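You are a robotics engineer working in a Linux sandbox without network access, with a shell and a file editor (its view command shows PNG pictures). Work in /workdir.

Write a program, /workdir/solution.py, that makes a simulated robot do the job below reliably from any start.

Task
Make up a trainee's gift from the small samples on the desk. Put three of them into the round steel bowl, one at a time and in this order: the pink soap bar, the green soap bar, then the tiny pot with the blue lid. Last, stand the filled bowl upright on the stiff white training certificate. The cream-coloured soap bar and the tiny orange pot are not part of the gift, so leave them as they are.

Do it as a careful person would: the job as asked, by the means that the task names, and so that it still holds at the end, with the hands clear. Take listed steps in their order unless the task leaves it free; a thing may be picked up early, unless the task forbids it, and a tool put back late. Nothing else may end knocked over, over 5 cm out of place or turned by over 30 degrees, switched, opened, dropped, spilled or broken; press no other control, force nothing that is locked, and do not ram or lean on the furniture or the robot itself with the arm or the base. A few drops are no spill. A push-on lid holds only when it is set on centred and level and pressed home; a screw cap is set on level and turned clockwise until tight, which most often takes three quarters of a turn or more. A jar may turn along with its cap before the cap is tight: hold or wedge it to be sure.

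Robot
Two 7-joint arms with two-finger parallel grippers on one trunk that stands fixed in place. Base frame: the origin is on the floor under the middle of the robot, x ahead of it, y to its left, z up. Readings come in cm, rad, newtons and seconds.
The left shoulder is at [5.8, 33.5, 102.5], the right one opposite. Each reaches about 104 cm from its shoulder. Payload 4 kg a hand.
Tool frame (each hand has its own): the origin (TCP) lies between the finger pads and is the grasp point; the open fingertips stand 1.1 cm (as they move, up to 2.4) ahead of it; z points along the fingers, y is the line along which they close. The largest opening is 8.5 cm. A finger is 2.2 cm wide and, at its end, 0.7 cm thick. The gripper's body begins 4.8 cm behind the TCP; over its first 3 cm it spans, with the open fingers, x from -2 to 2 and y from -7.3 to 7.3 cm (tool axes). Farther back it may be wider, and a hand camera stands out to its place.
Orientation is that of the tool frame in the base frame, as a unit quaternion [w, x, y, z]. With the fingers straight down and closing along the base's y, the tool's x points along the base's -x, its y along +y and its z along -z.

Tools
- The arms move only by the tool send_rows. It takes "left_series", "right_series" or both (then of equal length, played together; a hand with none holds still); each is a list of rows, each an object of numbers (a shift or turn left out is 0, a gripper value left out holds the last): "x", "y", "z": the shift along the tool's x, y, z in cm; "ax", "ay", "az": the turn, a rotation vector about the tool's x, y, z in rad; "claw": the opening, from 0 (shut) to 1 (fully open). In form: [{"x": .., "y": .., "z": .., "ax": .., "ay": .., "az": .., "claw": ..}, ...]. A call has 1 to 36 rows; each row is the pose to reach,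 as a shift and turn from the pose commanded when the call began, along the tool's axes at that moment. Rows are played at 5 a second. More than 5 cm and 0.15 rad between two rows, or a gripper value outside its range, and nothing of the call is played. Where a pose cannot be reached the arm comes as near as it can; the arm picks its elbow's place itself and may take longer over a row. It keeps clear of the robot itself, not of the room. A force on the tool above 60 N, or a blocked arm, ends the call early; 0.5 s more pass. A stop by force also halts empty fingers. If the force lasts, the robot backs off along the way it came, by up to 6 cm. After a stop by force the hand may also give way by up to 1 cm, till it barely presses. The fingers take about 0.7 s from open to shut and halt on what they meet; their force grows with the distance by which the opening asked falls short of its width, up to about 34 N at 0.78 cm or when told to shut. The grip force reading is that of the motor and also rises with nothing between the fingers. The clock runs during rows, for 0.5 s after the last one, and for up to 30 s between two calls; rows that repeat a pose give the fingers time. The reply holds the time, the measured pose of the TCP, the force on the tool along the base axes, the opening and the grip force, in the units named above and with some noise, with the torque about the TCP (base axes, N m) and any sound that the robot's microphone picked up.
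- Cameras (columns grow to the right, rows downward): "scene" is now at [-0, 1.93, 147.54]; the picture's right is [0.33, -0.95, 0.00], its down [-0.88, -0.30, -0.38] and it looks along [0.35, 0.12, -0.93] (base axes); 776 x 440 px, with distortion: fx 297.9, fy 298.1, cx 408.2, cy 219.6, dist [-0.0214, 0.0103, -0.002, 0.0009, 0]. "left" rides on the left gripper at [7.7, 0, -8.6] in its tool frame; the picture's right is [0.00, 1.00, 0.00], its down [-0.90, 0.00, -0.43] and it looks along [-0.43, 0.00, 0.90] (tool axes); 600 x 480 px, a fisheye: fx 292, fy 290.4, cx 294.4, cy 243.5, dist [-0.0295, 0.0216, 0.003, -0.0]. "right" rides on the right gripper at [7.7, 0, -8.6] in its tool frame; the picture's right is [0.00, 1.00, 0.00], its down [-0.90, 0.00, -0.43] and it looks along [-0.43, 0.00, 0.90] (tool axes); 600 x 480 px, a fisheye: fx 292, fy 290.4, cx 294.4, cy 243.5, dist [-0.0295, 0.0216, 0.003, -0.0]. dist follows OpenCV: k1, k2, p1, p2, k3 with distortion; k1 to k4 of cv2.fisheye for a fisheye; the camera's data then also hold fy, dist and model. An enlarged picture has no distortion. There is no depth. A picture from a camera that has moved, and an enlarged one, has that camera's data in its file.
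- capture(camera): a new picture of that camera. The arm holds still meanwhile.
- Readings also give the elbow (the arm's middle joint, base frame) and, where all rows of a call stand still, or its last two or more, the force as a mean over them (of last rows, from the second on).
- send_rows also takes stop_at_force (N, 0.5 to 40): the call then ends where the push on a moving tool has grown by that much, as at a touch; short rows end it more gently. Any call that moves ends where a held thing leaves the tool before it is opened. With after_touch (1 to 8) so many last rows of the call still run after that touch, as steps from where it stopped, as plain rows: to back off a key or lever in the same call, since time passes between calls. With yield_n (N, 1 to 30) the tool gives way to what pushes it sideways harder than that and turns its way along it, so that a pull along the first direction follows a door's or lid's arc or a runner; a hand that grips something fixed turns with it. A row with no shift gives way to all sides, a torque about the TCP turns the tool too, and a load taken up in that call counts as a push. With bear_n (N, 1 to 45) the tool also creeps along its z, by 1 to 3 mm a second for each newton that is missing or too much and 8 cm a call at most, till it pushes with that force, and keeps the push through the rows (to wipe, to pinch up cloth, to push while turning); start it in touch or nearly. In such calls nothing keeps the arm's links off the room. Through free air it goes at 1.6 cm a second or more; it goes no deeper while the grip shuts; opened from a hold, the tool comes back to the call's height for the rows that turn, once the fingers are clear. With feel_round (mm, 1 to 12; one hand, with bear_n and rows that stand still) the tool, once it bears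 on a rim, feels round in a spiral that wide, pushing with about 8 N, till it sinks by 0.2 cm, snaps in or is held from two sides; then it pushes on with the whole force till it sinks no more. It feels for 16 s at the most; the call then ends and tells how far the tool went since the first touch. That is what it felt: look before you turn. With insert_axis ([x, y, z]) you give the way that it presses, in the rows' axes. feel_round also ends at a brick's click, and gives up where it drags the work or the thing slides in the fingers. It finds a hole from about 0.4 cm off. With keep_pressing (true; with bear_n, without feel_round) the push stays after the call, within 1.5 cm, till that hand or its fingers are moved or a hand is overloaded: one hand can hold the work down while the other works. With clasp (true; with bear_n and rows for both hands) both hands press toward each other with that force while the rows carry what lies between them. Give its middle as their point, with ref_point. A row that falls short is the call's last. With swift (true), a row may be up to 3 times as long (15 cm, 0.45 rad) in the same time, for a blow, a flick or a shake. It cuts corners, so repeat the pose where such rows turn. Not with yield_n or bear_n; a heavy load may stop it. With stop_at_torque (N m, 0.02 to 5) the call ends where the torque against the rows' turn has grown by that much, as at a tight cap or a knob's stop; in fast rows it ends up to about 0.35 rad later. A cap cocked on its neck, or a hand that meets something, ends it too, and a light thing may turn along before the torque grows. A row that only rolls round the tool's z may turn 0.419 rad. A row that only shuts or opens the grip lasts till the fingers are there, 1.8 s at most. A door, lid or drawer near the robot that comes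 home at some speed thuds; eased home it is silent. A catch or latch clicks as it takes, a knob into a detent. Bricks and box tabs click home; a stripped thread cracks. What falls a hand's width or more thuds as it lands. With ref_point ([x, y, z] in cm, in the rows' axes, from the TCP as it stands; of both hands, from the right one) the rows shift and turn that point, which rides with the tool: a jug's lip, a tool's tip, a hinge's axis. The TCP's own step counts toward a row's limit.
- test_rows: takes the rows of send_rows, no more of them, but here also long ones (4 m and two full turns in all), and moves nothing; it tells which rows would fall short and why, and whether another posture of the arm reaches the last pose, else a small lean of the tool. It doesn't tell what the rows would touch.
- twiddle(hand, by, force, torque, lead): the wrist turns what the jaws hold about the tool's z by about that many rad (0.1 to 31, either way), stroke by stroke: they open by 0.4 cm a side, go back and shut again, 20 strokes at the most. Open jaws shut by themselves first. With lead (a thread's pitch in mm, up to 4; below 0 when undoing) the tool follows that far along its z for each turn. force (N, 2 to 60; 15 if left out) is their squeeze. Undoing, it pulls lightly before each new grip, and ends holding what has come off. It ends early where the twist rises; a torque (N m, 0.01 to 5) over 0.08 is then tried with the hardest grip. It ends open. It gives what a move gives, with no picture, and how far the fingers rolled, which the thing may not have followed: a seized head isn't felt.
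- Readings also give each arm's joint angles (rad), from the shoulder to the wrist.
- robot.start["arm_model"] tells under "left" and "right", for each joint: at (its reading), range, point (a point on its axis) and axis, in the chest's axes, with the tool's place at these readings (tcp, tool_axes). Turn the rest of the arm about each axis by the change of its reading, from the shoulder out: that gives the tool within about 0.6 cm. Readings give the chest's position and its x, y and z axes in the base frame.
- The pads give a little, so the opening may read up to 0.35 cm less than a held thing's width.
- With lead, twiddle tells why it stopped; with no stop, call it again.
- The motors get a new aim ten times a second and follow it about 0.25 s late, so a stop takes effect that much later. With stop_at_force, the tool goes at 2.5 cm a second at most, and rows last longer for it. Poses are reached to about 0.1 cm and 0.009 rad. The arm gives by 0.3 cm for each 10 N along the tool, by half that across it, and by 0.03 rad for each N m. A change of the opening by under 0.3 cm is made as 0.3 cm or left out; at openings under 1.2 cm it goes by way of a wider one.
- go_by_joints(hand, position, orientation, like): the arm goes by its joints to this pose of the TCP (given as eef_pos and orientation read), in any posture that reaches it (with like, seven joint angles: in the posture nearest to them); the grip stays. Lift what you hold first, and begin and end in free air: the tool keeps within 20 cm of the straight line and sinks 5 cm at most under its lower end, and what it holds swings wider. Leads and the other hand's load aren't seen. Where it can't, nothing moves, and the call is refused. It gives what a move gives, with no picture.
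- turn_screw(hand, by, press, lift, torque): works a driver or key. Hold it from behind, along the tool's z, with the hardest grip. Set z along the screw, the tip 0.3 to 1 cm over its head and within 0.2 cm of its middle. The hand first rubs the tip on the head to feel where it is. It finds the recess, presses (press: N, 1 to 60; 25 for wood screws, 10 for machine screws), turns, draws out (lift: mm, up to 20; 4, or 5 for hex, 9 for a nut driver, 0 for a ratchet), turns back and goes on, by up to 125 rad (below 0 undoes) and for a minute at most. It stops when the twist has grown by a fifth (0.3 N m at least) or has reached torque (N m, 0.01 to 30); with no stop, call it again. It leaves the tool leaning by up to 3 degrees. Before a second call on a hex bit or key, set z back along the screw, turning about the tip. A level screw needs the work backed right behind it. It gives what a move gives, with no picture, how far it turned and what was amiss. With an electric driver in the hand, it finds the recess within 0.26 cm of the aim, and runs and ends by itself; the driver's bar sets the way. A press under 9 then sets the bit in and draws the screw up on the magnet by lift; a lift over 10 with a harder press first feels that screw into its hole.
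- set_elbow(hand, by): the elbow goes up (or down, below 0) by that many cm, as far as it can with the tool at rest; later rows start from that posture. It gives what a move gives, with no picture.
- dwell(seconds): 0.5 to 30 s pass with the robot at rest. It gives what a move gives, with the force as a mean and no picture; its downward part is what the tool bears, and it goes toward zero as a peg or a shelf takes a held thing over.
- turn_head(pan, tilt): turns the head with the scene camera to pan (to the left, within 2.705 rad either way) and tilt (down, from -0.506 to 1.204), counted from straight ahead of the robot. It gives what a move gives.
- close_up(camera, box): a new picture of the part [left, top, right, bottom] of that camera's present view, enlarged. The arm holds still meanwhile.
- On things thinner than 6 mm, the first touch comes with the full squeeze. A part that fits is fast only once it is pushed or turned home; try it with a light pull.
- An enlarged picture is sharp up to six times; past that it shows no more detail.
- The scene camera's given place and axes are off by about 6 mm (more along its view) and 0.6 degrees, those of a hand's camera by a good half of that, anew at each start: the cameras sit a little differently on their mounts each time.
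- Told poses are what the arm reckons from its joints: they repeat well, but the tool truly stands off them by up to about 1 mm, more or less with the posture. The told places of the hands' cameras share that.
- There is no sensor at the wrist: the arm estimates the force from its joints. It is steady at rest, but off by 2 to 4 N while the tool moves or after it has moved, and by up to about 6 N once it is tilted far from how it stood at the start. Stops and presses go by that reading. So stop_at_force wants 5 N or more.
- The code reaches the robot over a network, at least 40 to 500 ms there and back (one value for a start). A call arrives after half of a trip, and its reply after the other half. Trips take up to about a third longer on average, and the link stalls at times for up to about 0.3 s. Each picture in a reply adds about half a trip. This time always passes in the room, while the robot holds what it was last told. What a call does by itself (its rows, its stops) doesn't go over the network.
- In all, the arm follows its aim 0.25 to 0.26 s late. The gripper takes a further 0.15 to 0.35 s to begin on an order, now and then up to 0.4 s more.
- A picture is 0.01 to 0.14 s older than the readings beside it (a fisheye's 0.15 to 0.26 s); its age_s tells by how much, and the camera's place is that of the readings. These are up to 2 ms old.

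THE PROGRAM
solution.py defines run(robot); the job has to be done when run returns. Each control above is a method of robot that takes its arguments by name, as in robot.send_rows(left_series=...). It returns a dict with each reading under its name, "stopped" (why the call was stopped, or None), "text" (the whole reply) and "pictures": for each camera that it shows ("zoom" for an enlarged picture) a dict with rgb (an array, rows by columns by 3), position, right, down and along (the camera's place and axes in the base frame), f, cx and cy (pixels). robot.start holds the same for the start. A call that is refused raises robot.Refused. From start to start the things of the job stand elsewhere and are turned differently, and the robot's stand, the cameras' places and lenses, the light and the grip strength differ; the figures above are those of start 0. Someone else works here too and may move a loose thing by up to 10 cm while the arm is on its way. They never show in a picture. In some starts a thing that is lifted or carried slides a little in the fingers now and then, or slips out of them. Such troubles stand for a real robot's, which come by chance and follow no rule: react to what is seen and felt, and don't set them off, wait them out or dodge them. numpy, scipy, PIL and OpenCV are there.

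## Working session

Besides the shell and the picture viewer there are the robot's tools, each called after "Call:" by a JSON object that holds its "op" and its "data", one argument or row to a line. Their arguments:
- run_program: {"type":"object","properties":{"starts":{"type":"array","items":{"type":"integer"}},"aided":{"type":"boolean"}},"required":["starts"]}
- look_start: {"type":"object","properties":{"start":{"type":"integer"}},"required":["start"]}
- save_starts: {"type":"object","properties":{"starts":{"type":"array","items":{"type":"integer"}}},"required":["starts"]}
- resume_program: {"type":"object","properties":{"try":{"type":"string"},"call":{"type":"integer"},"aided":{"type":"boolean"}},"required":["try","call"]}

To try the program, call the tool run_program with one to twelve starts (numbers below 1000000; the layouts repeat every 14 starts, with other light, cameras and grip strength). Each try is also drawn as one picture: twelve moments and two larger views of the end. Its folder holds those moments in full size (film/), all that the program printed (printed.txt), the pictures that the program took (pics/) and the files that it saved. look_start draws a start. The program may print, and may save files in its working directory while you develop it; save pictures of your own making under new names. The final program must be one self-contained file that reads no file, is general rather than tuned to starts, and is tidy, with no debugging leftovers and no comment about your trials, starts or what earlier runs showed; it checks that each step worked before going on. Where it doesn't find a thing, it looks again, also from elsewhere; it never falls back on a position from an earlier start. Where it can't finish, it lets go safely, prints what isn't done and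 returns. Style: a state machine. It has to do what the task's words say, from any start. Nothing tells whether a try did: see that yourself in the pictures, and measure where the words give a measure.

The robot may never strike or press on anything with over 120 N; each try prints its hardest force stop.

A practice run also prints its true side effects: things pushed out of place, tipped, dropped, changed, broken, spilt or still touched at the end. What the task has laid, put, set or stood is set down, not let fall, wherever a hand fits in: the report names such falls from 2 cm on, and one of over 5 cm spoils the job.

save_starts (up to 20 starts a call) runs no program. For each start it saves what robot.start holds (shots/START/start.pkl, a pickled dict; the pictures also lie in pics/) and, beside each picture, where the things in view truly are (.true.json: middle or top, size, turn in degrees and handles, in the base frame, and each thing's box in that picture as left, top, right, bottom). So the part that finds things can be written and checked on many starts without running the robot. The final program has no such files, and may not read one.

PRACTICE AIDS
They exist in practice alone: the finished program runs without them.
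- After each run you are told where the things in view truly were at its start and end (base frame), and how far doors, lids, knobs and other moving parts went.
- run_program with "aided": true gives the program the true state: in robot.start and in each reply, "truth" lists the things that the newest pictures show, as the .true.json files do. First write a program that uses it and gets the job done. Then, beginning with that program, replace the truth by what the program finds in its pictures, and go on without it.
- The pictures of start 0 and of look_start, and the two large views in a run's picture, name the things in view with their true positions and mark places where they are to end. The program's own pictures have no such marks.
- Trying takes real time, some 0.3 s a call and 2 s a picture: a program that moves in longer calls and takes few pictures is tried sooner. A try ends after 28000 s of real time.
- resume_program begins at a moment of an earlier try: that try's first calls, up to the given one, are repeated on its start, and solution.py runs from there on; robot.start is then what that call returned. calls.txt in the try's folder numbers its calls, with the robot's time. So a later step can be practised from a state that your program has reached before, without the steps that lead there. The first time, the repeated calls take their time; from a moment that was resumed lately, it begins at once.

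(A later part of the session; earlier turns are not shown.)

View /workdir/runs/008_start1/film.png

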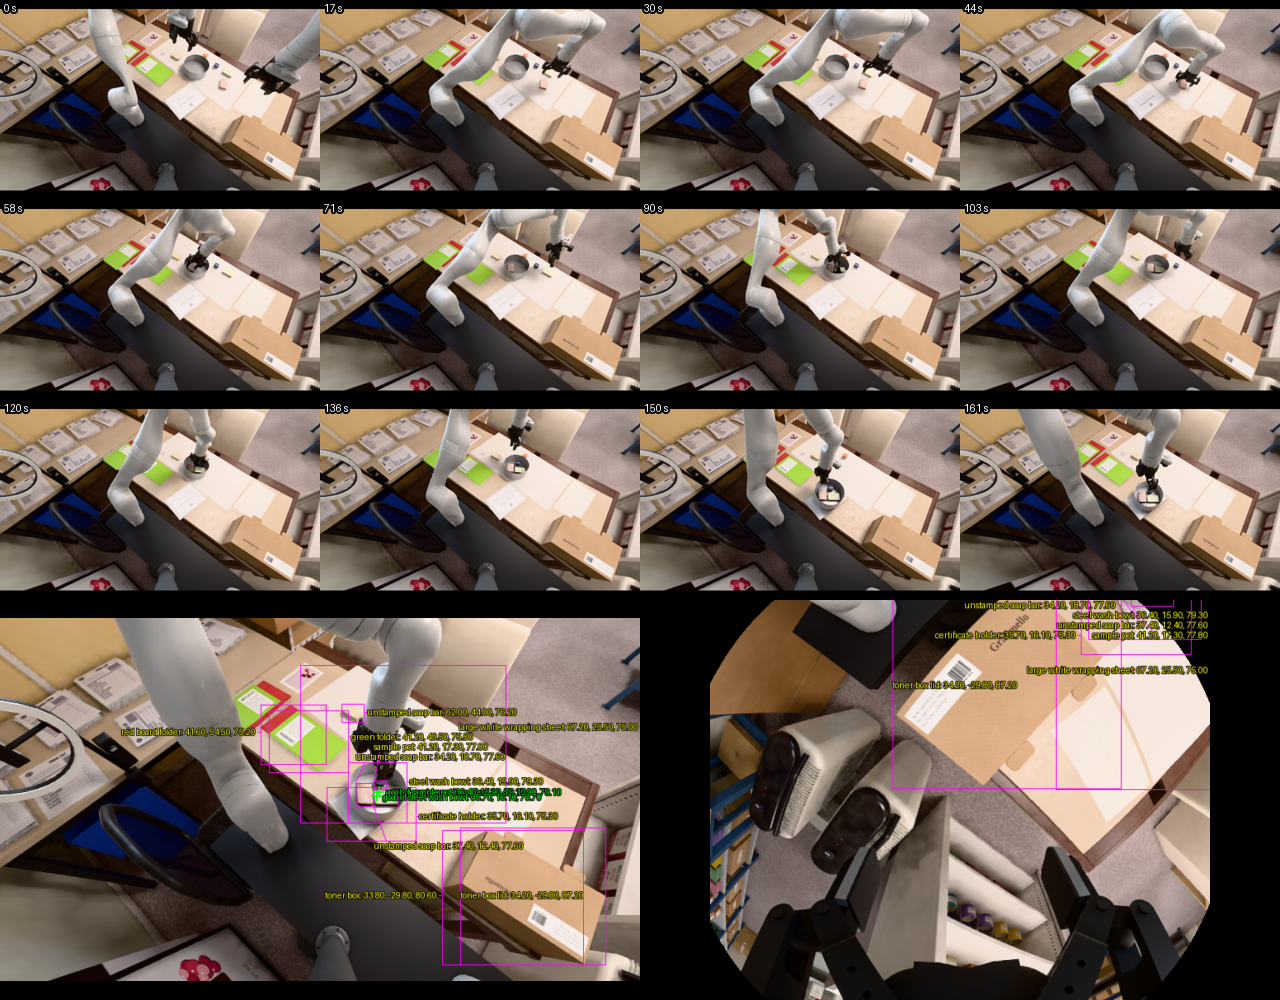

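Call:
{"op": "run_program", "data": {
  "starts": [0,2,3,4,5,6,7],
  "aided": true
}}

```text
start 0: the program ran to its end; ended at 142 s after 68 calls; force stops 0; side effects: none; picture: runs/009_start0/film.png
truly, at the start (base frame, cm): unstamped soap bar middle [60.0, -6.0, 76.2], turned 90.0 degrees; steel wash bowl middle [55.0, 25.0, 78.8], turned 90.0 degrees; unstamped soap bar middle [68.0, 4.0, 76.2], turned 90.0 degrees; sample pot middle [68.0, 14.0, 76.4], turned 90.0 degrees; certificate holder middle [30.8, 3.9, 75.2], turned 91.0 degrees; toner box lid middle [29.2, -29.8, 87.2], turned to 4.6 degrees (shut 0.0, open 130.0); large white wrapping sheet middle [62.2, 25.5, 75.0], its own corners [[76.6, -13.0, 75.0], [83.6, 60.6, 75.0], [47.8, 64.1, 75.1], [40.7, -9.6, 75.0]], 100% lying open; unstamped soap bar middle [57.0, 44.0, 76.2], turned 90.0 degrees; sample pot middle [71.0, 26.0, 76.4], turned 90.0 degrees; green folder middle [36.2, 49.5, 75.5], its own corners [[43.9, 36.2, 75.3], [44.8, 62.2, 75.5], [28.4, 62.8, 75.5], [27.5, 36.8, 75.4]], 100% lying open; toner box middle [28.8, -29.8, 80.6], turned 92.0 degrees; new toner cartridge middle [28.8, -29.8, 79.4], turned 92.0 degrees; red board folder middle [36.6, 54.5, 75.2], turned 87.0 degrees
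truly, at the end (base frame, cm): unstamped soap bar middle [34.5, 3.1, 77.6], turned 79.0 degrees; steel wash bowl middle [30.8, 3.9, 79.3], turned 89.0 degrees; unstamped soap bar middle [27.8, 5.9, 77.6], turned 170.0 degrees; sample pot middle [28.3, -0.6, 77.8], turned -15.0 degrees; certificate holder middle [30.8, 3.7, 75.2], turned 91.0 degrees; toner box lid middle [29.2, -29.8, 87.2], turned to 4.6 degrees (shut 0.0, open 130.0); toner box middle [28.8, -29.8, 80.6], turned 92.0 degrees; new toner cartridge middle [28.8, -29.8, 79.4], turned 92.0 degrees
truly, parts that move: toner box lid turns from 0 (shut) to 130 (open) degrees: 4.6 at the start, 4.6 to 4.6 on the way, 4.6 at the end
[50.77 25.9  91.97] [-0.17 -0.    0.  ] err 0.05 F [1.1, 0.1, 0.3] w 8.52 q [0.065, 0.475, -0.131, 1.674, 0.07, 0.998, -0.047] None []
card t=112.8 [28.79  3.89 98.03] [ 0.  0. -0.] err 0.03 F [0.2, -0.4, -0.1] w 8.52 q [0.684, 0.232, -0.272, 1.827, 0.075, 1.089, -0.984] None []
hover t=116.6 [55.21 33.78 91.31] [ 0. -0.  0.] err 0.19 F [-1.0, -0.2, -1.1] w 3.6 q [-0.052, 0.557, -0.051, 1.546, 0.03, 1.038, -0.005] None []
descend t=121.5 [55.19 33.77 81.5 ] [ 0. -0.  0.] err 0.03 F [-0.9, 1.4, 0.1] w 3.6 q [-0.047, 0.7, -0.042, 1.66, 0.037, 0.785, -0.012] None []
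   opening 0 0.55 32.3
lift t=125.0 [55.19 33.74 85.53] [-0.  0.  0.] err 0.07 F [0.6, 0.9, -4.6] w 0.55 q [-0.045, 0.637, -0.044, 1.62, 0.035, 0.89, -0.012] None []
      > pink soap bar [58.8, 24.5, 80.8] 79.0 2 rel 
      > green soap bar [52.1, 27.3, 80.9] 170.0 2 rel 
      > pot with the blue lid [52.6, 20.8, 80.8] -15.0 2 rel 
      > steel bowl [55.2, 25.2, 82.5] 90.0 2 rel [0.02 8.55 3.01]
carry t=130.4 [30.81 12.72 85.46] [-0.  0.  0.] err 0.13 F [0.0, 0.2, -3.8] w 0.55 q [0.613, 0.346, -0.087, 2.185, 0.049, 0.618, -0.733] None []
      > pink soap bar [34.5, 3.4, 80.7] 79.0 2 rel 
      > green soap bar [27.7, 6.2, 80.8] 170.0 2 rel 
      > pot with the blue lid [28.2, -0.3, 80.7] -15.0 2 rel 
      > steel bowl [30.8, 4.1, 82.4] 90.0 2 rel [0.02 8.63 3.04]
lower t=134.2 [30.88 12.54 82.03] [-0.   -0.02  0.  ] err 0.64 F [0.6, 0.9, -1.1] w 0.55 q [0.599, 0.428, -0.089, 2.234, 0.044, 0.471, -0.716] stopped in row 14 (left hand): the force on the tool changed by as much as was asked; the  []
      > pink soap bar [34.5, 3.1, 77.6] 79.0 0 rel 
      > green soap bar [27.8, 5.9, 77.6] 169.0 0 rel 
      > pot with the blue lid [28.3, -0.6, 77.8] -15.0 0 rel 
      > steel bowl [30.9, 3.9, 79.3] 89.0 0 rel [0.04 8.58 2.9 ]
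   above plan [ 0.08 -0.06  0.03]
   opening 3.0 3.0 0.0
up t=137.9 [30.79 12.58 90.03] [-0. -0. -0.] err 0.07 F [0.0, 1.0, 0.1] w 3.0 q [0.609, 0.243, -0.091, 2.121, 0.03, 0.777, -0.717] None []
   opening 8.5 8.52 0.1
over bowl t=142.3 [27.95  7.3  97.95] [-0.87  0.    0.  ] err 0.08 F [0.6, 1.6, 0.6] w 8.52 q [0.613, 0.166, -0.286, 1.913, 0.052, 1.073, -0.052] None []
END {'pink soap bar': ([34.5, 3.1, 77.6], 0), 'green soap bar': ([27.8, 5.9, 77.6], 0), 'cream soap bar': ([57.0, 44.0, 76.2], 0), 'pot with the blue lid': ([28.3, -0.6, 77.8], 0), 'orange pot': ([71.0, 26.0, 76.4], 0), 'steel bowl': ([30.8, 3.9, 79.3], 0), 'training certificate': ([30.8, 3.7, 75.2], 0)}

start 2: the program ran to its end; ended at 139 s after 68 calls; force stops 0; side effects: none; picture: runs/009_start2/film.png
truly, at the start (base frame, cm): unstamped soap bar middle [56.6, 6.3, 76.2], turned 129.0 degrees; steel wash bowl middle [52.4, 28.1, 78.8], turned 86.0 degrees; unstamped soap bar middle [68.0, 9.0, 76.2], turned 90.0 degrees; sample pot middle [68.0, 19.0, 76.4], turned 90.0 degrees; certificate holder middle [32.8, 22.5, 75.2], turned -94.0 degrees; toner box lid middle [29.2, -24.8, 87.2], turned to 4.6 degrees (shut 0.0, open 130.0); unstamped soap bar middle [57.0, 49.0, 76.2], turned 90.0 degrees; wrapping paper offcut middle [60.0, -16.2, 75.0], its own corners [[74.1, -26.1, 75.0], [75.7, -9.1, 75.0], [45.9, -6.3, 75.0], [44.3, -23.2, 75.0]], 100% lying open; toner box middle [28.8, -24.8, 80.6], turned 92.0 degrees; new toner cartridge middle [28.8, -24.8, 79.4], turned 92.0 degrees; large white wrapping sheet middle [62.2, 30.5, 75.0], its own corners [[76.6, -8.0, 75.0], [83.6, 65.6, 75.0], [47.8, 69.1, 75.1], [40.7, -4.6, 75.0]], 100% lying open; green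 folder middle [36.2, 54.5, 75.5], its own corners [[43.9, 41.2, 75.3], [44.8, 67.2, 75.5], [28.4, 67.8, 75.5], [27.5, 41.8, 75.4]], 100% lying open; red board folder middle [36.6, 59.5, 75.2], turned 87.0 degrees; sample pot middle [71.0, 31.0, 76.4], turned 90.0 degrees
truly, at the end (base frame, cm): unstamped soap bar middle [36.2, 25.6, 77.6], turned 139.0 degrees; steel wash bowl middle [33.7, 22.8, 79.3], turned 92.0 degrees; unstamped soap bar middle [32.6, 19.3, 77.6], turned -130.0 degrees; sample pot middle [38.7, 18.7, 77.8], turned 50.0 degrees; certificate holder middle [32.9, 22.4, 75.2], turned -94.0 degrees; toner box lid middle [29.2, -24.8, 87.2], turned to 4.6 degrees (shut 0.0, open 130.0); green folder middle [36.2, 54.5, 75.5], its own corners [[43.9, 41.2, 75.3], [44.8, 67.2, 75.5], [28.4, 67.8, 75.5], [27.5, 41.8, 75.4]], 100% lying open; toner box middle [28.8, -24.8, 80.6], turned 92.0 degrees; large white wrapping sheet middle [62.2, 30.5, 75.0], its own corners [[76.6, -8.0, 75.0], [83.6, 65.6, 75.0], [47.8, 69.1, 75.1], [40.7, -4.6, 75.0]], 100% lying open; new toner cartridge middle [28.8, -24.8, 79.4], turned 92.0 degrees; red board folder middle [36.6, 59.5, 75.2], turned 87.0 degrees; unstamped soap bar middle [57.0, 49.0, 76.2], turned 90.0 degrees
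truly, parts that move: toner box lid turns from 0 (shut) to 130 (open) degrees: 4.6 at the start, 4.6 to 4.6 on the way, 4.6 at the end
] None []
hover t=113.9 [50.23 36.74 91.46] [ 0.26 -0.    0.  ] err 0.14 F [0.2, -0.8, 0.2] w 3.65 q [-0.126, 0.457, -0.052, 1.719, 0.024, 0.967, -0.201] None []
descend t=119.0 [50.25 36.63 81.49] [ 0.26 -0.    0.  ] err 0.03 F [-1.2, -1.3, 0.6] w 3.65 q [-0.113, 0.621, -0.04, 1.834, 0.031, 0.686, -0.209] None []
   opening 0 0.3 29.6
      > pink soap bar [55.9, 31.3, 77.1] 139.0 0 rel 
      > green soap bar [52.3, 25.0, 77.1] -130.0 0 rel 
      > pot with the blue lid [58.3, 24.5, 77.3] 50.0 0 rel 
      > steel bowl [53.3, 28.5, 78.8] 92.0 0 rel 
lift t=122.6 [50.27 36.61 85.46] [0.26 0.01 0.  ] err 0.05 F [-0.7, 0.0, -6.0] w 0.3 q [-0.101, 0.552, -0.035, 1.792, 0.037, 0.803, -0.218] None []
      > pink soap bar [55.8, 31.5, 80.8] 139.0 3 rel 
      > green soap bar [52.2, 25.2, 80.5] -130.0 3 rel 
      > pot with the blue lid [58.3, 24.6, 80.6] 50.0 3 rel 
      > steel bowl [53.3, 28.6, 82.3] 92.0 3 rel [0.83 8.55 3.09]
carry t=126.7 [30.51 30.86 85.53] [ 0.26  0.   -0.  ] err 0.07 F [0.6, -2.2, -3.4] w 0.3 q [0.021, 0.211, -0.072, 2.403, 0.033, 0.527, -0.386] None []
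      > pink soap bar [36.1, 25.7, 80.9] 139.0 2 rel 
      > green soap bar [32.5, 19.4, 80.7] -130.0 2 rel 
      > pot with the blue lid [38.6, 18.8, 80.8] 50.0 2 rel 
      > steel bowl [33.6, 22.9, 82.5] 92.0 2 rel [0.89 8.5  3.02]
lower t=130.6 [30.64 30.9  82.02] [ 0.26 -0.02 -0.01] err 0.63 F [0.1, 0.3, -1.3] w 0.3 q [-0.005, 0.325, -0.077, 2.457, 0.021, 0.349, -0.349] stopped in row 14 (left hand): the force on the tool changed by as much as was asked; the  []
      > pink soap bar [36.2, 25.6, 77.6] 139.0 0 rel 
      > green soap bar [32.6, 19.3, 77.6] -130.0 0 rel 
      > pot with the blue lid [38.7, 18.7, 77.8] 50.0 0 rel 
      > steel bowl [33.7, 22.8, 79.3] 92.0 0 rel [0.84 8.56 2.9 ]
   above plan [ 0.09 -0.    0.02]
   opening 3.0 3.0 0.0
up t=134.3 [30.56 30.88 90.01] [ 0.26  0.   -0.  ] err 0.11 F [-1.4, 2.0, -1.6] w 3.0 q [0.026, 0.091, -0.063, 2.321, 0.012, 0.731, -0.36] None []
   opening 8.5 8.51 0.1
over bowl t=138.4 [29.5  24.46 97.99] [-0.36 -0.   -0.  ] err 0.05 F [0.5, -1.5, 0.3] w 8.51 q [0.143, -0.054, -0.187, 2.142, -0.014, 1.049, 0.044] None []
END {'pink soap bar': ([36.2, 25.6, 77.6], 0), 'green soap bar': ([32.6, 19.3, 77.6], 0), 'cream soap bar': ([57.0, 49.0, 76.2], 0), 'pot with the blue lid': ([38.7, 18.7, 77.8], 0), 'orange pot': ([71.0, 31.0, 76.4], 0), 'steel bowl': ([33.7, 22.8, 79.3], 0), 'training certificate': ([32.9, 22.4, 75.2], 0)}

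start 3: the program ran to its end; ended at 157 s after 69 calls; force stops 0; side effects: none; picture: runs/009_start3/film.png
truly, at the start (base frame, cm): unstamped soap bar middle [61.9, -1.7, 76.2], turned 177.0 degrees; steel wash bowl middle [60.0, 30.0, 78.8], turned 90.0 degrees; unstamped soap bar middle [73.0, 9.0, 76.2], turned 90.0 degrees; sample pot middle [73.0, 19.0, 76.4], turned 90.0 degrees; certificate holder middle [37.3, 16.4, 75.3], turned -81.0 degrees; toner box lid middle [34.2, -24.8, 87.2], turned to 4.6 degrees (shut 0.0, open 130.0); toner box middle [33.8, -24.8, 80.6], turned 92.0 degrees; new toner cartridge middle [33.8, -24.8, 79.4], turned 92.0 degrees; wrapping paper offcut middle [65.0, -16.2, 75.0], its own corners [[79.1, -26.1, 75.0], [80.7, -9.2, 75.0], [50.9, -6.3, 75.0], [49.3, -23.2, 75.0]], 100% lying open; green folder middle [41.2, 54.5, 75.5], its own corners [[48.9, 41.2, 75.3], [49.8, 67.2, 75.5], [33.5, 67.8, 75.5], [32.6, 41.8, 75.4]], 100% lying open; unstamped soap bar middle [62.0, 49.0, 76.2], turned 90.0 degrees
truly, at the end (base frame, cm): unstamped soap bar middle [39.0, 20.6, 77.6], turned 163.0 degrees; steel wash bowl middle [37.8, 17.0, 79.3], turned 96.0 degrees; unstamped soap bar middle [38.6, 13.5, 77.6], turned 75.0 degrees; sample pot middle [43.9, 15.2, 77.8], turned 89.0 degrees; certificate holder middle [37.5, 16.3, 75.3], turned -81.0 degrees; toner box lid middle [34.2, -24.8, 87.2], turned to 4.6 degrees (shut 0.0, open 130.0); toner box middle [33.8, -24.8, 80.6], turned 92.0 degrees; new toner cartridge middle [33.8, -24.8, 79.4], turned 92.0 degrees; large white wrapping sheet middle [67.2, 30.5, 75.0], its own corners [[81.6, -8.1, 75.0], [88.7, 65.6, 75.0], [52.8, 69.0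, 75.1], [45.7, -4.6, 75.0]], 100% lying open; green folder middle [41.2, 54.5, 75.5], its own corners [[48.9, 41.2, 75.3], [49.8, 67.2, 75.5], [33.5, 67.8, 75.5], [32.6, 41.8, 75.4]], 100% lying open
truly, parts that move: toner box lid turns from 0 (shut) to 130 (open) degrees: 4.6 at the start, 4.6 to 4.6 on the way, 4.6 at the end
 0.024, 1.066, -0.539] None []
hover t=126.7 [53.81 36.32 91.33] [0.79 0.01 0.  ] err 0.23 F [2.8, -1.3, 1.1] w 3.67 q [0.031, 0.532, 0.157, 1.593, -0.089, 1.03, -0.639] None []
descend t=132.2 [54.02 36.25 81.55] [ 0.79 -0.   -0.  ] err 0.09 F [1.9, 2.8, 1.4] w 3.64 q [0.014, 0.677, 0.133, 1.709, -0.126, 0.761, -0.609] None []
   opening 0 0.31 27.1
      > pink soap bar [61.8, 34.3, 77.1] 162.0 0 rel 
      > green soap bar [61.5, 27.2, 77.1] 75.0 0 rel 
      > pot with the blue lid [66.7, 28.9, 77.3] 88.0 0 rel 
      > steel bowl [60.7, 30.8, 78.8] 96.0 0 rel 
lift t=136.3 [53.94 36.26 85.45] [0.79 0.01 0.  ] err 0.05 F [0.0, 0.5, -4.3] w 0.31 q [0.026, 0.616, 0.147, 1.667, -0.108, 0.873, -0.621] None []
      > pink soap bar [61.6, 34.4, 80.7] 162.0 3 rel 
      > green soap bar [61.2, 27.3, 80.5] 75.0 3 rel 
      > pot with the blue lid [66.5, 29.0, 80.5] 88.0 3 rel 
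      > steel bowl [60.5, 30.8, 82.3] 96.0 3 rel [0.77 8.52 3.1 ]
carry t=141.6 [31.12 22.62 85.33] [ 0.79 -0.    0.  ] err 0.19 F [1.0, 1.4, -5.2] w 0.31 q [0.489, 0.258, 0.124, 2.339, -0.065, 0.546, -1.1] None []
      > pink soap bar [38.8, 20.7, 80.6] 162.0 2 rel 
      > green soap bar [38.4, 13.6, 80.5] 75.0 2 rel 
      > pot with the blue lid [43.7, 15.3, 80.5] 88.0 2 rel 
      > steel bowl [37.7, 17.2, 82.2] 96.0 2 rel [0.82 8.48 3.14]
lower t=146.2 [31.21 22.55 82.15] [ 0.78 -0.02 -0.  ] err 0.75 F [-0.7, 0.8, -1.0] w 0.31 q [0.464, 0.346, 0.099, 2.395, -0.101, 0.384, -1.061] stopped in row 14 (left hand): the force on the tool changed by as much as was asked; the  []
      > pink soap bar [39.0, 20.6, 77.7] 162.0 0 rel 
      > green soap bar [38.6, 13.5, 77.7] 75.0 0 rel 
      > pot with the blue lid [43.9, 15.2, 77.8] 88.0 0 rel 
      > steel bowl [37.9, 17.1, 79.3] 96.0 0 rel [0.87 8.53 3.02]
   above plan [ 0.06 -0.    0.15]
   opening 3.0 3.0 0.0
up t=150.5 [31.17 22.57 90.15] [ 0.78 -0.   -0.  ] err 0.04 F [1.5, 0.1, 1.3] w 3.0 q [0.522, 0.134, 0.147, 2.26, -0.026, 0.744, -1.143] None []
   opening 8.5 8.48 0.1
over bowl t=156.4 [33.86 19.03 97.97] [-0.48  0.    0.  ] err 0.07 F [-0.2, -0.3, 1.5] w 8.48 q [0.454, 0.091, -0.005, 1.995, 0.0, 1.058, 0.016] None []
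END {'pink soap bar': ([39.0, 20.6, 77.6], 0), 'green soap bar': ([38.6, 13.5, 77.6], 0), 'cream soap bar': ([62.0, 49.0, 76.2], 0), 'steel bowl': ([37.8, 17.0, 79.3], 0), 'training certificate': ([37.5, 16.3, 75.3], 0), 'pot with the blue lid': ([43.9, 15.2, 77.8], 0), 'orange pot': ([76.0, 31.0, 76.4], 0)}

start 4: the program ran to its end; ended at 136 s after 69 calls; force stops 0; side effects: none; picture: runs/009_start4/film.png
truly, at the start (base frame, cm): unstamped soap bar middle [52.9, -7.4, 76.2], turned -179.0 degrees; steel wash bowl middle [50.8, 25.0, 78.8], turned -98.0 degrees; unstamped soap bar middle [73.0, 4.0, 76.2], turned 90.0 degrees; sample pot middle [73.0, 14.0, 76.4], turned 90.0 degrees; certificate holder middle [38.0, 0.8, 75.2], turned -95.0 degrees; toner box lid middle [34.2, -29.7, 87.2], turned to 4.6 degrees (shut 0.0, open 130.0); toner box middle [33.8, -29.8, 80.6], turned 92.0 degrees; new toner cartridge middle [33.8, -29.8, 79.4], turned 92.0 degrees; wrapping paper offcut middle [65.0, -21.2, 75.0], its own corners [[79.1, -31.1, 75.0], [80.8, -14.1, 75.0], [50.9, -11.3, 75.0], [49.3, -28.2, 75.0]], 100% lying open
truly, at the end (base frame, cm): unstamped soap bar middle [36.9, 4.3, 77.6], turned -175.0 degrees; steel wash bowl middle [37.2, 0.8, 79.3], turned -103.0 degrees; unstamped soap bar middle [36.6, -3.1, 77.6], turned 94.0 degrees; sample pot middle [41.8, -1.7, 77.8], turned 89.0 degrees; certificate holder middle [38.0, 0.7, 75.2], turned -95.0 degrees; toner box lid middle [34.2, -29.7, 87.2], turned to 4.6 degrees (shut 0.0, open 130.0); toner box middle [33.8, -29.8, 80.6], turned 92.0 degrees; new toner cartridge middle [33.8, -29.8, 79.4], turned 92.0 degrees
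truly, parts that move: toner box lid turns from 0 (shut) to 130 (open) degrees: 4.6 at the start, 4.6 to 4.6 on the way, 4.6 at the end
0.103, 1.159, -0.916] None []
hover t=111.4 [50.77 33.94 91.34] [ 0. -0.  0.] err 0.21 F [-0.9, -1.0, 0.9] w 3.64 q [-0.089, 0.469, -0.089, 1.703, 0.044, 0.972, -0.017] None []
descend t=116.2 [50.78 33.74 81.47] [ 0. -0.  0.] err 0.07 F [0.7, 0.9, 0.7] w 3.64 q [-0.072, 0.63, -0.072, 1.815, 0.061, 0.7, -0.035] None []
   opening 0 0.28 16.3
      > pink soap bar [49.7, 28.7, 77.1] -175.0 0 rel 
      > green soap bar [49.5, 21.3, 77.1] 94.0 0 rel 
      > pot with the blue lid [54.7, 22.7, 77.3] 89.0 0 rel 
      > steel bowl [50.1, 25.1, 78.8] -103.0 0 rel 
lift t=119.8 [50.77 33.76 85.52] [ 0.  0. -0.] err 0.05 F [0.6, 1.4, -5.0] w 0.32 q [-0.07, 0.555, -0.075, 1.785, 0.058, 0.799, -0.035] None []
      > pink soap bar [49.7, 28.9, 80.9] -175.0 3 rel 
      > green soap bar [49.4, 21.5, 80.6] 94.0 3 rel 
      > pot with the blue lid [54.7, 22.9, 80.9] 89.0 3 rel 
      > steel bowl [50.0, 25.2, 82.4] -103.0 3 rel [-0.78  8.57  3.1 ]
carry t=124.4 [38.    9.6  85.53] [-0. -0. -0.] err 0.10 F [0.5, 2.4, -3.4] w 0.32 q [0.56, 0.468, -0.091, 1.957, 0.059, 0.717, -0.686] None []
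      > green soap bar [36.9, 4.7, 81.0] -175.0 2 rel 
      > pink soap bar [36.6, -2.7, 80.7] 94.0 2 rel 
      > pot with the blue lid [41.8, -1.3, 81.0] 89.0 2 rel 
      > steel bowl [37.2, 1.1, 82.5] -103.0 2 rel [-0.81  8.49  3.06]
lower t=128.1 [38.    9.4  81.98] [-0.   -0.02 -0.  ] err 0.59 F [1.5, 0.5, -1.0] w 0.28 q [0.541, 0.538, -0.103, 1.998, 0.058, 0.595, -0.675] stopped in row 15 (left hand): the force on the tool changed by as much as was asked; the  []
      > green soap bar [36.8, 4.3, 77.6] -175.0 0 rel 
      > pink soap bar [36.6, -3.1, 77.6] 94.0 0 rel 
      > pot with the blue lid [41.8, -1.7, 77.8] 89.0 0 rel 
      > steel bowl [37.2, 0.8, 79.3] -103.0 0 rel [-0.78  8.53  2.89]
   above plan [ 0.   -0.1  -0.02]
   opening 3.0 3.0 0.2
up t=131.9 [37.99  9.42 89.99] [-0.   -0.02  0.  ] err 0.05 F [0.4, -0.2, -0.7] w 3.0 q [0.534, 0.387, -0.115, 1.899, 0.037, 0.85, -0.663] None []
   opening 8.5 8.52 0.1
over bowl t=136.2 [34.06  4.01 97.96] [-0.81  0.   -0.  ] err 0.06 F [-1.0, 0.6, -0.3] w 8.52 q [0.553, 0.314, -0.326, 1.728, 0.115, 1.119, -0.11] None []
END {'steel bowl': ([37.2, 0.8, 79.3], 0), 'training certificate': ([38.0, 0.7, 75.2], 0), 'pink soap bar': ([36.6, -3.1, 77.6], 0), 'green soap bar': ([36.9, 4.3, 77.6], 0), 'cream soap bar': ([62.0, 44.0, 76.2], 0), 'pot with the blue lid': ([41.8, -1.7, 77.8], 0), 'orange pot': ([76.0, 26.0, 76.4], 0)}

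start 5: the program ran to its end; ended at 164 s after 69 calls; force stops 0; side effects: none; picture: runs/009_start5/film.png
truly, at the start (base frame, cm): unstamped soap bar middle [69.2, -1.8, 76.2], turned 145.0 degrees; steel wash bowl middle [60.0, 30.0, 78.8], turned 90.0 degrees; unstamped soap bar middle [73.0, 9.0, 76.2], turned 90.0 degrees; sample pot middle [73.0, 19.0, 76.4], turned 90.0 degrees; certificate holder middle [33.9, 10.8, 75.2], turned -105.0 degrees; unstamped soap bar middle [62.0, 49.0, 76.2], turned 90.0 degrees; toner box lid middle [34.2, -24.8, 87.2], turned to 4.6 degrees (shut 0.0, open 130.0); green folder middle [41.2, 54.5, 75.5], its own corners [[48.9, 41.2, 75.3], [49.8, 67.2, 75.5], [33.5, 67.8, 75.5], [32.6, 41.8, 75.4]], 100% lying open; red board folder middle [41.6, 59.5, 75.2], turned 87.0 degrees; large white wrapping sheet middle [67.2, 30.5, 75.0], its own corners [[81.6, -8.1, 75.0], [88.7, 65.6, 75.0], [52.8, 69.1, 75.1], [45.7, -4.6, 75.0]], 100% lying open; toner box middle [33.8, -24.8, 80.6], turned 92.0 degrees; sample pot middle [76.0, 31.0, 76.4], turned 90.0 degrees; new toner cartridge middle [33.8, -24.8, 79.4], turned 92.0 degrees
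truly, at the end (base frame, cm): unstamped soap bar middle [36.8, 13.5, 77.6], turned 148.0 degrees; steel wash bowl middle [34.1, 10.9, 79.3], turned 92.0 degrees; unstamped soap bar middle [31.2, 8.8, 77.6], turned 58.0 degrees; sample pot middle [37.6, 6.1, 77.8], turned 53.0 degrees; certificate holder middle [34.0, 10.7, 75.2], turned -106.0 degrees; toner box lid middle [34.2, -24.8, 87.2], turned to 4.6 degrees (shut 0.0, open 130.0); toner box middle [33.8, -24.8, 80.6], turned 92.0 degrees; new toner cartridge middle [33.8, -24.8, 79.4], turned 92.0 degrees
truly, parts that move: toner box lid turns from 0 (shut) to 130 (open) degrees: 4.6 at the start, 4.6 to 4.6 on the way, 4.6 at the end
] err 0.06 F [1.4, -0.5, -1.6] w 8.53 q [0.003, 0.559, -0.077, 1.524, 0.049, 1.058, -0.024] None []
card t=128.4 [31.91 10.82 98.07] [ 0.01 -0.01  0.  ] err 0.07 F [0.8, 0.6, -1.2] w 8.53 q [0.504, 0.162, -0.227, 1.911, 0.037, 1.068, -0.752] None []
hover t=132.7 [58.01 38.32 91.56] [0.26 0.   0.  ] err 0.25 F [-0.8, 0.7, -1.0] w 3.68 q [-0.086, 0.618, 0.03, 1.424, -0.016, 1.105, -0.141] None []
descend t=138.5 [57.83 38.48 81.5 ] [0.26 0.   0.  ] err 0.03 F [0.0, 1.2, -1.7] w 3.64 q [-0.089, 0.75, 0.028, 1.545, -0.021, 0.852, -0.134] None []
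   opening 0 0.32 18.4
lift t=143.1 [57.89 38.52 85.46] [0.26 0.   0.  ] err 0.06 F [0.4, 1.2, -7.3] w 0.32 q [-0.089, 0.691, 0.03, 1.51, -0.019, 0.944, -0.136] None []
      > pink soap bar [62.9, 33.1, 80.3] 148.0 3 rel 
      > green soap bar [57.3, 28.3, 80.2] 58.0 3 rel 
      > pot with the blue lid [63.7, 25.6, 80.2] 53.0 3 rel 
      > steel bowl [60.3, 30.4, 81.9] 92.0 3 rel [0.24 8.48 3.52]
carry t=149.3 [31.62 19.27 85.39] [ 0.26  0.   -0.  ] err 0.13 F [-1.4, 0.8, -8.2] w 0.32 q [0.482, 0.291, -0.009, 2.278, 0.007, 0.572, -0.754] None []
      > green soap bar [36.7, 13.7, 80.3] 148.0 3 rel 
      > pink soap bar [31.0, 9.0, 80.2] 58.0 3 rel 
      > pot with the blue lid [37.4, 6.3, 80.2] 53.0 3 rel 
      > steel bowl [34.0, 11.1, 81.9] 92.0 3 rel [0.21 8.51 3.47]
lower t=153.8 [31.71 19.18 82.67] [ 0.26 -0.02 -0.01] err 1.27 F [0.3, 0.3, -5.0] w 0.28 q [0.469, 0.36, -0.014, 2.327, -0.005, 0.436, -0.737] stopped in row 12 (left hand): the force on the tool changed by as much as was asked; the  []
      > green soap bar [36.8, 13.5, 77.6] 148.0 0 rel 
      > pink soap bar [31.2, 8.7, 77.6] 58.0 0 rel 
      > pot with the blue lid [37.6, 6.0, 77.8] 53.0 0 rel 
      > steel bowl [34.1, 10.9, 79.3] 92.0 0 rel [0.16 8.56 3.52]
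   above plan [ 0.06 -0.02  0.67]
   opening 3.0 3.0 0.1
up t=157.9 [31.68 19.18 90.6 ] [ 0.26 -0.   -0.01] err 0.08 F [0.9, 0.6, -1.2] w 3.0 q [0.489, 0.168, -0.003, 2.197, 0.005, 0.773, -0.756] None []
   opening 8.5 8.53 0.2
over bowl t=163.2 [30.6  13.7  98.02] [-0.67  0.   -0.  ] err 0.03 F [-0.9, 2.2, -0.6] w 8.53 q [0.504, 0.098, -0.173, 1.988, 0.021, 1.056, -0.012] None []
END {'pink soap bar': ([31.2, 8.8, 77.6], 0), 'green soap bar': ([36.8, 13.5, 77.6], 0), 'cream soap bar': ([62.0, 49.0, 76.2], 0), 'pot with the blue lid': ([37.6, 6.1, 77.8], 0), 'orange pot': ([76.0, 31.0, 76.4], 0), 'steel bowl': ([34.1, 10.9, 79.3], 0), 'training certificate': ([34.0, 10.7, 75.2], 0)}

start 6: the program ran to its end; ended at 138 s after 68 calls; force stops 0; side effects: none; picture: runs/009_start6/film.png
truly, at the start (base frame, cm): unstamped soap bar middle [63.0, -5.8, 76.2], turned -150.0 degrees; steel wash bowl middle [55.0, 25.0, 78.8], turned 90.0 degrees; unstamped soap bar middle [68.0, 4.0, 76.2], turned 90.0 degrees; sample pot middle [68.0, 14.0, 76.4], turned 90.0 degrees; certificate holder middle [29.9, 10.3, 75.3], turned -69.0 degrees; toner box lid middle [29.2, -29.8, 87.2], turned to 4.6 degrees (shut 0.0, open 130.0); unstamped soap bar middle [57.0, 44.0, 76.2], turned 90.0 degrees; toner box middle [28.8, -29.8, 80.6], turned 92.0 degrees; green folder middle [36.2, 49.5, 75.5], its own corners [[43.9, 36.2, 75.3], [44.8, 62.2, 75.5], [28.4, 62.8, 75.5], [27.5, 36.8, 75.4]], 100% lying open; large white wrapping sheet middle [62.2, 25.5, 75.0], its own corners [[76.6, -13.0, 75.0], [83.6, 60.6, 75.0], [47.8, 64.1, 75.1], [40.7, -9.6, 75.0]], 100% lying open; new toner cartridge middle [28.8, -29.8, 79.4], turned 92.0 degrees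; red board folder middle [36.6, 54.5, 75.2], turned 87.0 degrees; sample pot middle [71.0, 26.0, 76.4], turned 90.0 degrees; wrapping paper offcut middle [60.0, -21.2, 75.0], its own corners [[74.1, -31.1, 75.0], [75.8, -14.1, 75.0], [45.9, -11.3, 75.0], [44.3, -28.2, 75.0]], 100% lying open
truly, at the end (base frame, cm): unstamped soap bar middle [28.4, 13.2, 77.6], turned -148.0 degrees; steel wash bowl middle [30.3, 10.1, 79.3], turned 92.0 degrees; unstamped soap bar middle [30.9, 6.5, 77.6], turned 122.0 degrees; sample pot middle [35.5, 11.1, 77.8], turned 117.0 degrees; certificate holder middle [29.9, 10.3, 75.3], turned -69.0 degrees; toner box lid middle [29.2, -29.8, 87.2], turned to 4.6 degrees (shut 0.0, open 130.0); toner box middle [28.8, -29.8, 80.6], turned 92.0 degrees; new toner cartridge middle [28.8, -29.8, 79.4], turned 92.0 degrees; green folder middle [36.2, 49.5, 75.5], its own corners [[43.9, 36.2, 75.3], [44.8, 62.2, 75.5], [28.4, 62.8, 75.5], [27.5, 36.8, 75.4]], 100% lying open; large white wrapping sheet middle [62.2, 25.5, 75.0], its own corners [[76.6, -13.0, 75.0], [83.6, 60.6, 75.0], [47.8, 64.1, 75.1], [40.7, -9.6, 75.0]], 100% lying open
truly, parts that move: toner box lid turns from 0 (shut) to 130 (open) degrees: 4.6 at the start, 4.6 to 4.6 on the way, 4.6 at the end
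0.023, 0.995, -0.005] None []
card t=109.0 [27.85 10.35 97.93] [-0.01  0.    0.  ] err 0.10 F [1.0, 0.1, -2.6] w 8.52 q [0.614, 0.106, -0.204, 1.983, 0.024, 1.056, -0.824] None []
hover t=112.8 [59.17 32.73 91.51] [-0.52  0.   -0.  ] err 0.13 F [2.6, 1.0, -1.0] w 3.6 q [-0.038, 0.635, -0.072, 1.396, 0.051, 1.108, 0.473] None []
descend t=117.8 [59.17 32.65 81.54] [-0.52 -0.    0.  ] err 0.09 F [2.4, -0.3, -0.5] w 3.6 q [-0.037, 0.771, -0.068, 1.501, 0.061, 0.874, 0.471] None []
   opening 0 0.48 27.9
      > green soap bar [55.8, 21.4, 77.1] 121.0 0 rel 
lift t=121.2 [59.31 32.61 85.51] [-0.53  0.   -0.  ] err 0.07 F [1.9, 0.7, -6.5] w 0.48 q [-0.035, 0.712, -0.072, 1.47, 0.063, 0.96, 0.473] None []
      > pink soap bar [53.5, 28.1, 80.8] -148.0 3 rel 
      > green soap bar [56.0, 21.5, 80.6] 122.0 3 rel 
      > pot with the blue lid [60.6, 26.1, 81.0] 117.0 3 rel 
      > steel bowl [55.3, 25.0, 82.4] 92.0 3 rel [0.34 8.61 3.07]
carry t=126.2 [34.21 17.9  85.74] [-0.53 -0.01 -0.  ] err 0.25 F [3.2, -0.2, -6.0] w 0.48 q [0.384, 0.337, -0.124, 2.187, 0.061, 0.62, -0.021] None []
      > pink soap bar [28.4, 13.4, 81.1] -148.0 2 rel 
      > green soap bar [30.9, 6.7, 80.9] 122.0 2 rel 
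      > pot with the blue lid [35.4, 11.4, 81.3] 117.0 2 rel 
      > steel bowl [30.2, 10.3, 82.7] 92.0 2 rel [0.36 8.57 3.09]
lower t=130.1 [34.3  17.79 82.08] [-0.53 -0.02 -0.  ] err 0.68 F [1.9, 1.1, -3.2] w 0.48 q [0.374, 0.431, -0.122, 2.227, 0.063, 0.483, -0.01] stopped in row 15 (left hand): the force on the tool changed by as much as was asked; the  []
      > pink soap bar [28.4, 13.2, 77.6] -148.0 0 rel 
      > green soap bar [31.0, 6.5, 77.6] 122.0 0 rel 
      > pot with the blue lid [35.5, 11.2, 77.8] 117.0 0 rel 
      > steel bowl [30.3, 10.1, 79.3] 92.0 0 rel [0.41 8.6  2.97]
   above plan [ 0.05 -0.04  0.08]
   opening 3.0 3.0 0.1
up t=133.7 [34.24 17.72 90.05] [-0.53 -0.   -0.  ] err 0.09 F [3.4, 0.5, -2.4] w 3.0 q [0.377, 0.246, -0.134, 2.119, 0.042, 0.78, -0.007] None []
   opening 8.5 8.52 0.1
over bowl t=137.3 [27.01 13.21 97.95] [-0.76  0.   -0.  ] err 0.06 F [1.9, -0.2, -2.9] w 8.52 q [0.499, 0.045, -0.262, 2.047, 0.014, 1.049, -0.009] None []
END {'pink soap bar': ([28.4, 13.2, 77.6], 0), 'green soap bar': ([30.9, 6.5, 77.6], 0), 'cream soap bar': ([57.0, 44.0, 76.2], 0), 'pot with the blue lid': ([35.5, 11.1, 77.8], 0), 'orange pot': ([71.0, 26.0, 76.4], 0), 'steel bowl': ([30.3, 10.1, 79.3], 0), 'training certificate': ([29.9, 10.3, 75.3], 0)}

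start 7: the program ran to its end; ended at 160 s after 67 calls; force stops 0; side effects: soap bar was dropped, not set down; unstamped soap bar was let fall 6 cm into its place; picture: runs/009_start7/film.png
truly, at the start (base frame, cm): unstamped soap bar middle [64.8, -6.7, 76.2], turned 83.0 degrees; steel wash bowl middle [55.0, 25.0, 78.8], turned 90.0 degrees; unstamped soap bar middle [68.0, 4.0, 76.2], turned 90.0 degrees; sample pot middle [68.0, 14.0, 76.4], turned 90.0 degrees; certificate holder middle [30.7, 1.1, 75.3], turned 98.0 degrees; toner box lid middle [29.2, -29.8, 87.2], turned to 4.6 degrees (shut 0.0, open 130.0); unstamped soap bar middle [57.0, 44.0, 76.2], turned 90.0 degrees; large white wrapping sheet middle [62.2, 25.5, 75.0], its own corners [[76.6, -13.0, 75.0], [83.6, 60.6, 75.0], [47.8, 64.1, 75.1], [40.7, -9.6, 75.0]], 100% lying open; green folder middle [36.2, 49.5, 75.5], its own corners [[43.9, 36.2, 75.3], [44.8, 62.2, 75.5], [28.4, 62.8, 75.5], [27.5, 36.8, 75.4]], 100% lying open; wrapping paper offcut middle [60.0, -21.2, 75.0], its own corners [[74.1, -31.1, 75.0], [75.8, -14.1, 75.0], [45.9, -11.3, 75.0], [44.3, -28.2, 75.0]], 100% lying open; sample pot middle [71.0, 26.0, 76.4], turned 90.0 degrees; toner box middle [28.8, -29.8, 80.6], turned 92.0 degrees; new toner cartridge middle [28.8, -29.8, 79.4], turned 92.0 degrees; red board folder middle [36.6, 54.5, 75.2], turned 87.0 degrees
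truly, at the end (base frame, cm): unstamped soap bar middle [27.5, 0.8, 77.6], turned 82.0 degrees; steel wash bowl middle [31.2, 1.2, 79.3], turned 92.0 degrees; unstamped soap bar middle [34.2, -0.7, 77.6], turned 171.0 degrees; sample pot middle [33.7, 5.8, 77.8], turned 168.0 degrees; certificate holder middle [30.8, 1.0, 75.2], turned 98.0 degrees; toner box lid middle [29.2, -29.8, 87.2], turned to 4.6 degrees (shut 0.0, open 130.0); toner box middle [28.8, -29.8, 80.6], turned 92.0 degrees; new toner cartridge middle [28.8, -29.8, 79.4], turned 92.0 degrees
truly, parts that move: toner box lid turns from 0 (shut) to 130 (open) degrees: 4.6 at the start, 4.6 to 4.6 on the way, 4.6 at the end
F [1.3, 2.9, 0.4] w 8.51 q [0.846, 0.276, -0.134, 1.763, 0.047, 1.108, -0.997] None []
hover t=129.2 [52.43 33.37 91.22] [0.27 0.   0.01] err 0.39 F [-2.1, -0.5, -0.2] w 3.6 q [0.07, 0.501, 0.119, 1.649, -0.066, 1.0, -0.195] None []
descend t=134.8 [52.68 33.17 81.54] [ 0.27 -0.   -0.  ] err 0.06 F [0.4, 0.6, 0.3] w 3.6 q [0.061, 0.653, 0.101, 1.759, -0.091, 0.731, -0.18] None []
   opening 0 0.32 21.6
      > green soap bar [58.3, 23.1, 77.1] 171.0 0 rel 
      > pot with the blue lid [57.8, 29.6, 77.3] 168.0 0 rel 
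      > steel bowl [55.3, 25.0, 78.8] 92.0 0 rel 
lift t=139.0 [52.64 33.16 85.43] [ 0.26  0.   -0.  ] err 0.08 F [-1.8, 2.2, -5.9] w 0.29 q [0.07, 0.585, 0.108, 1.728, -0.075, 0.829, -0.185] None []
      > pink soap bar [51.5, 24.7, 80.6] 82.0 3 rel 
      > green soap bar [58.2, 23.2, 80.5] 171.0 3 rel 
      > pot with the blue lid [57.7, 29.7, 81.0] 168.0 3 rel 
      > steel bowl [55.2, 25.0, 82.3] 92.0 3 rel [0.39 8.55 3.1 ]
carry t=145.1 [28.54  9.44 85.65] [ 0.26 -0.01  0.  ] err 0.19 F [0.6, 1.1, -3.2] w 0.32 q [0.845, 0.34, 0.056, 2.178, -0.037, 0.62, -1.023] None []
      > pink soap bar [27.4, 1.0, 81.0] 82.0 2 rel 
      > green soap bar [34.2, -0.5, 80.8] 171.0 2 rel 
      > pot with the blue lid [33.6, 6.0, 81.2] 168.0 2 rel 
      > steel bowl [31.2, 1.3, 82.6] 92.0 2 rel [0.48 8.53 3.1 ]
lower t=150.1 [28.57  9.42 82.07] [ 0.26 -0.02 -0.  ] err 0.69 F [-2.2, 1.8, -0.2] w 0.29 q [0.834, 0.424, 0.047, 2.231, -0.054, 0.469, -1.005] stopped in row 15 (left hand): the force on the tool changed by as much as was asked; the  []
      > pink soap bar [27.5, 0.8, 77.6] 82.0 0 rel 
      > green soap bar [34.3, -0.7, 77.6] 171.0 0 rel 
      > pot with the blue lid [33.7, 5.8, 77.8] 168.0 0 rel 
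      > steel bowl [31.2, 1.2, 79.3] 92.0 0 rel [0.39 8.57 2.93]
   above plan [ 0.12 -0.08  0.07]
   opening 3.0 3.01 0.0
up t=154.1 [28.55  9.44 90.06] [ 0.26 -0.   -0.  ] err 0.02 F [-1.9, 0.7, -0.7] w 3.01 q [0.859, 0.244, 0.066, 2.115, -0.023, 0.777, -1.04] None []
   opening 8.5 8.51 0.1
over bowl t=159.7 [28.41  4.72 98.02] [-0.9 -0.  -0. ] err 0.03 F [-0.8, 0.6, -1.9] w 8.51 q [0.761, 0.204, -0.162, 1.857, 0.037, 1.08, -0.037] None []
END {'pink soap bar': ([27.5, 0.8, 77.6], 0), 'green soap bar': ([34.2, -0.7, 77.6], 0), 'cream soap bar': ([57.0, 44.0, 76.2], 0), 'pot with the blue lid': ([33.7, 5.8, 77.8], 0), 'orange pot': ([71.0, 26.0, 76.4], 0), 'steel bowl': ([31.2, 1.2, 79.3], 0), 'training certificate': ([30.8, 1.0, 75.2], 0)}
```

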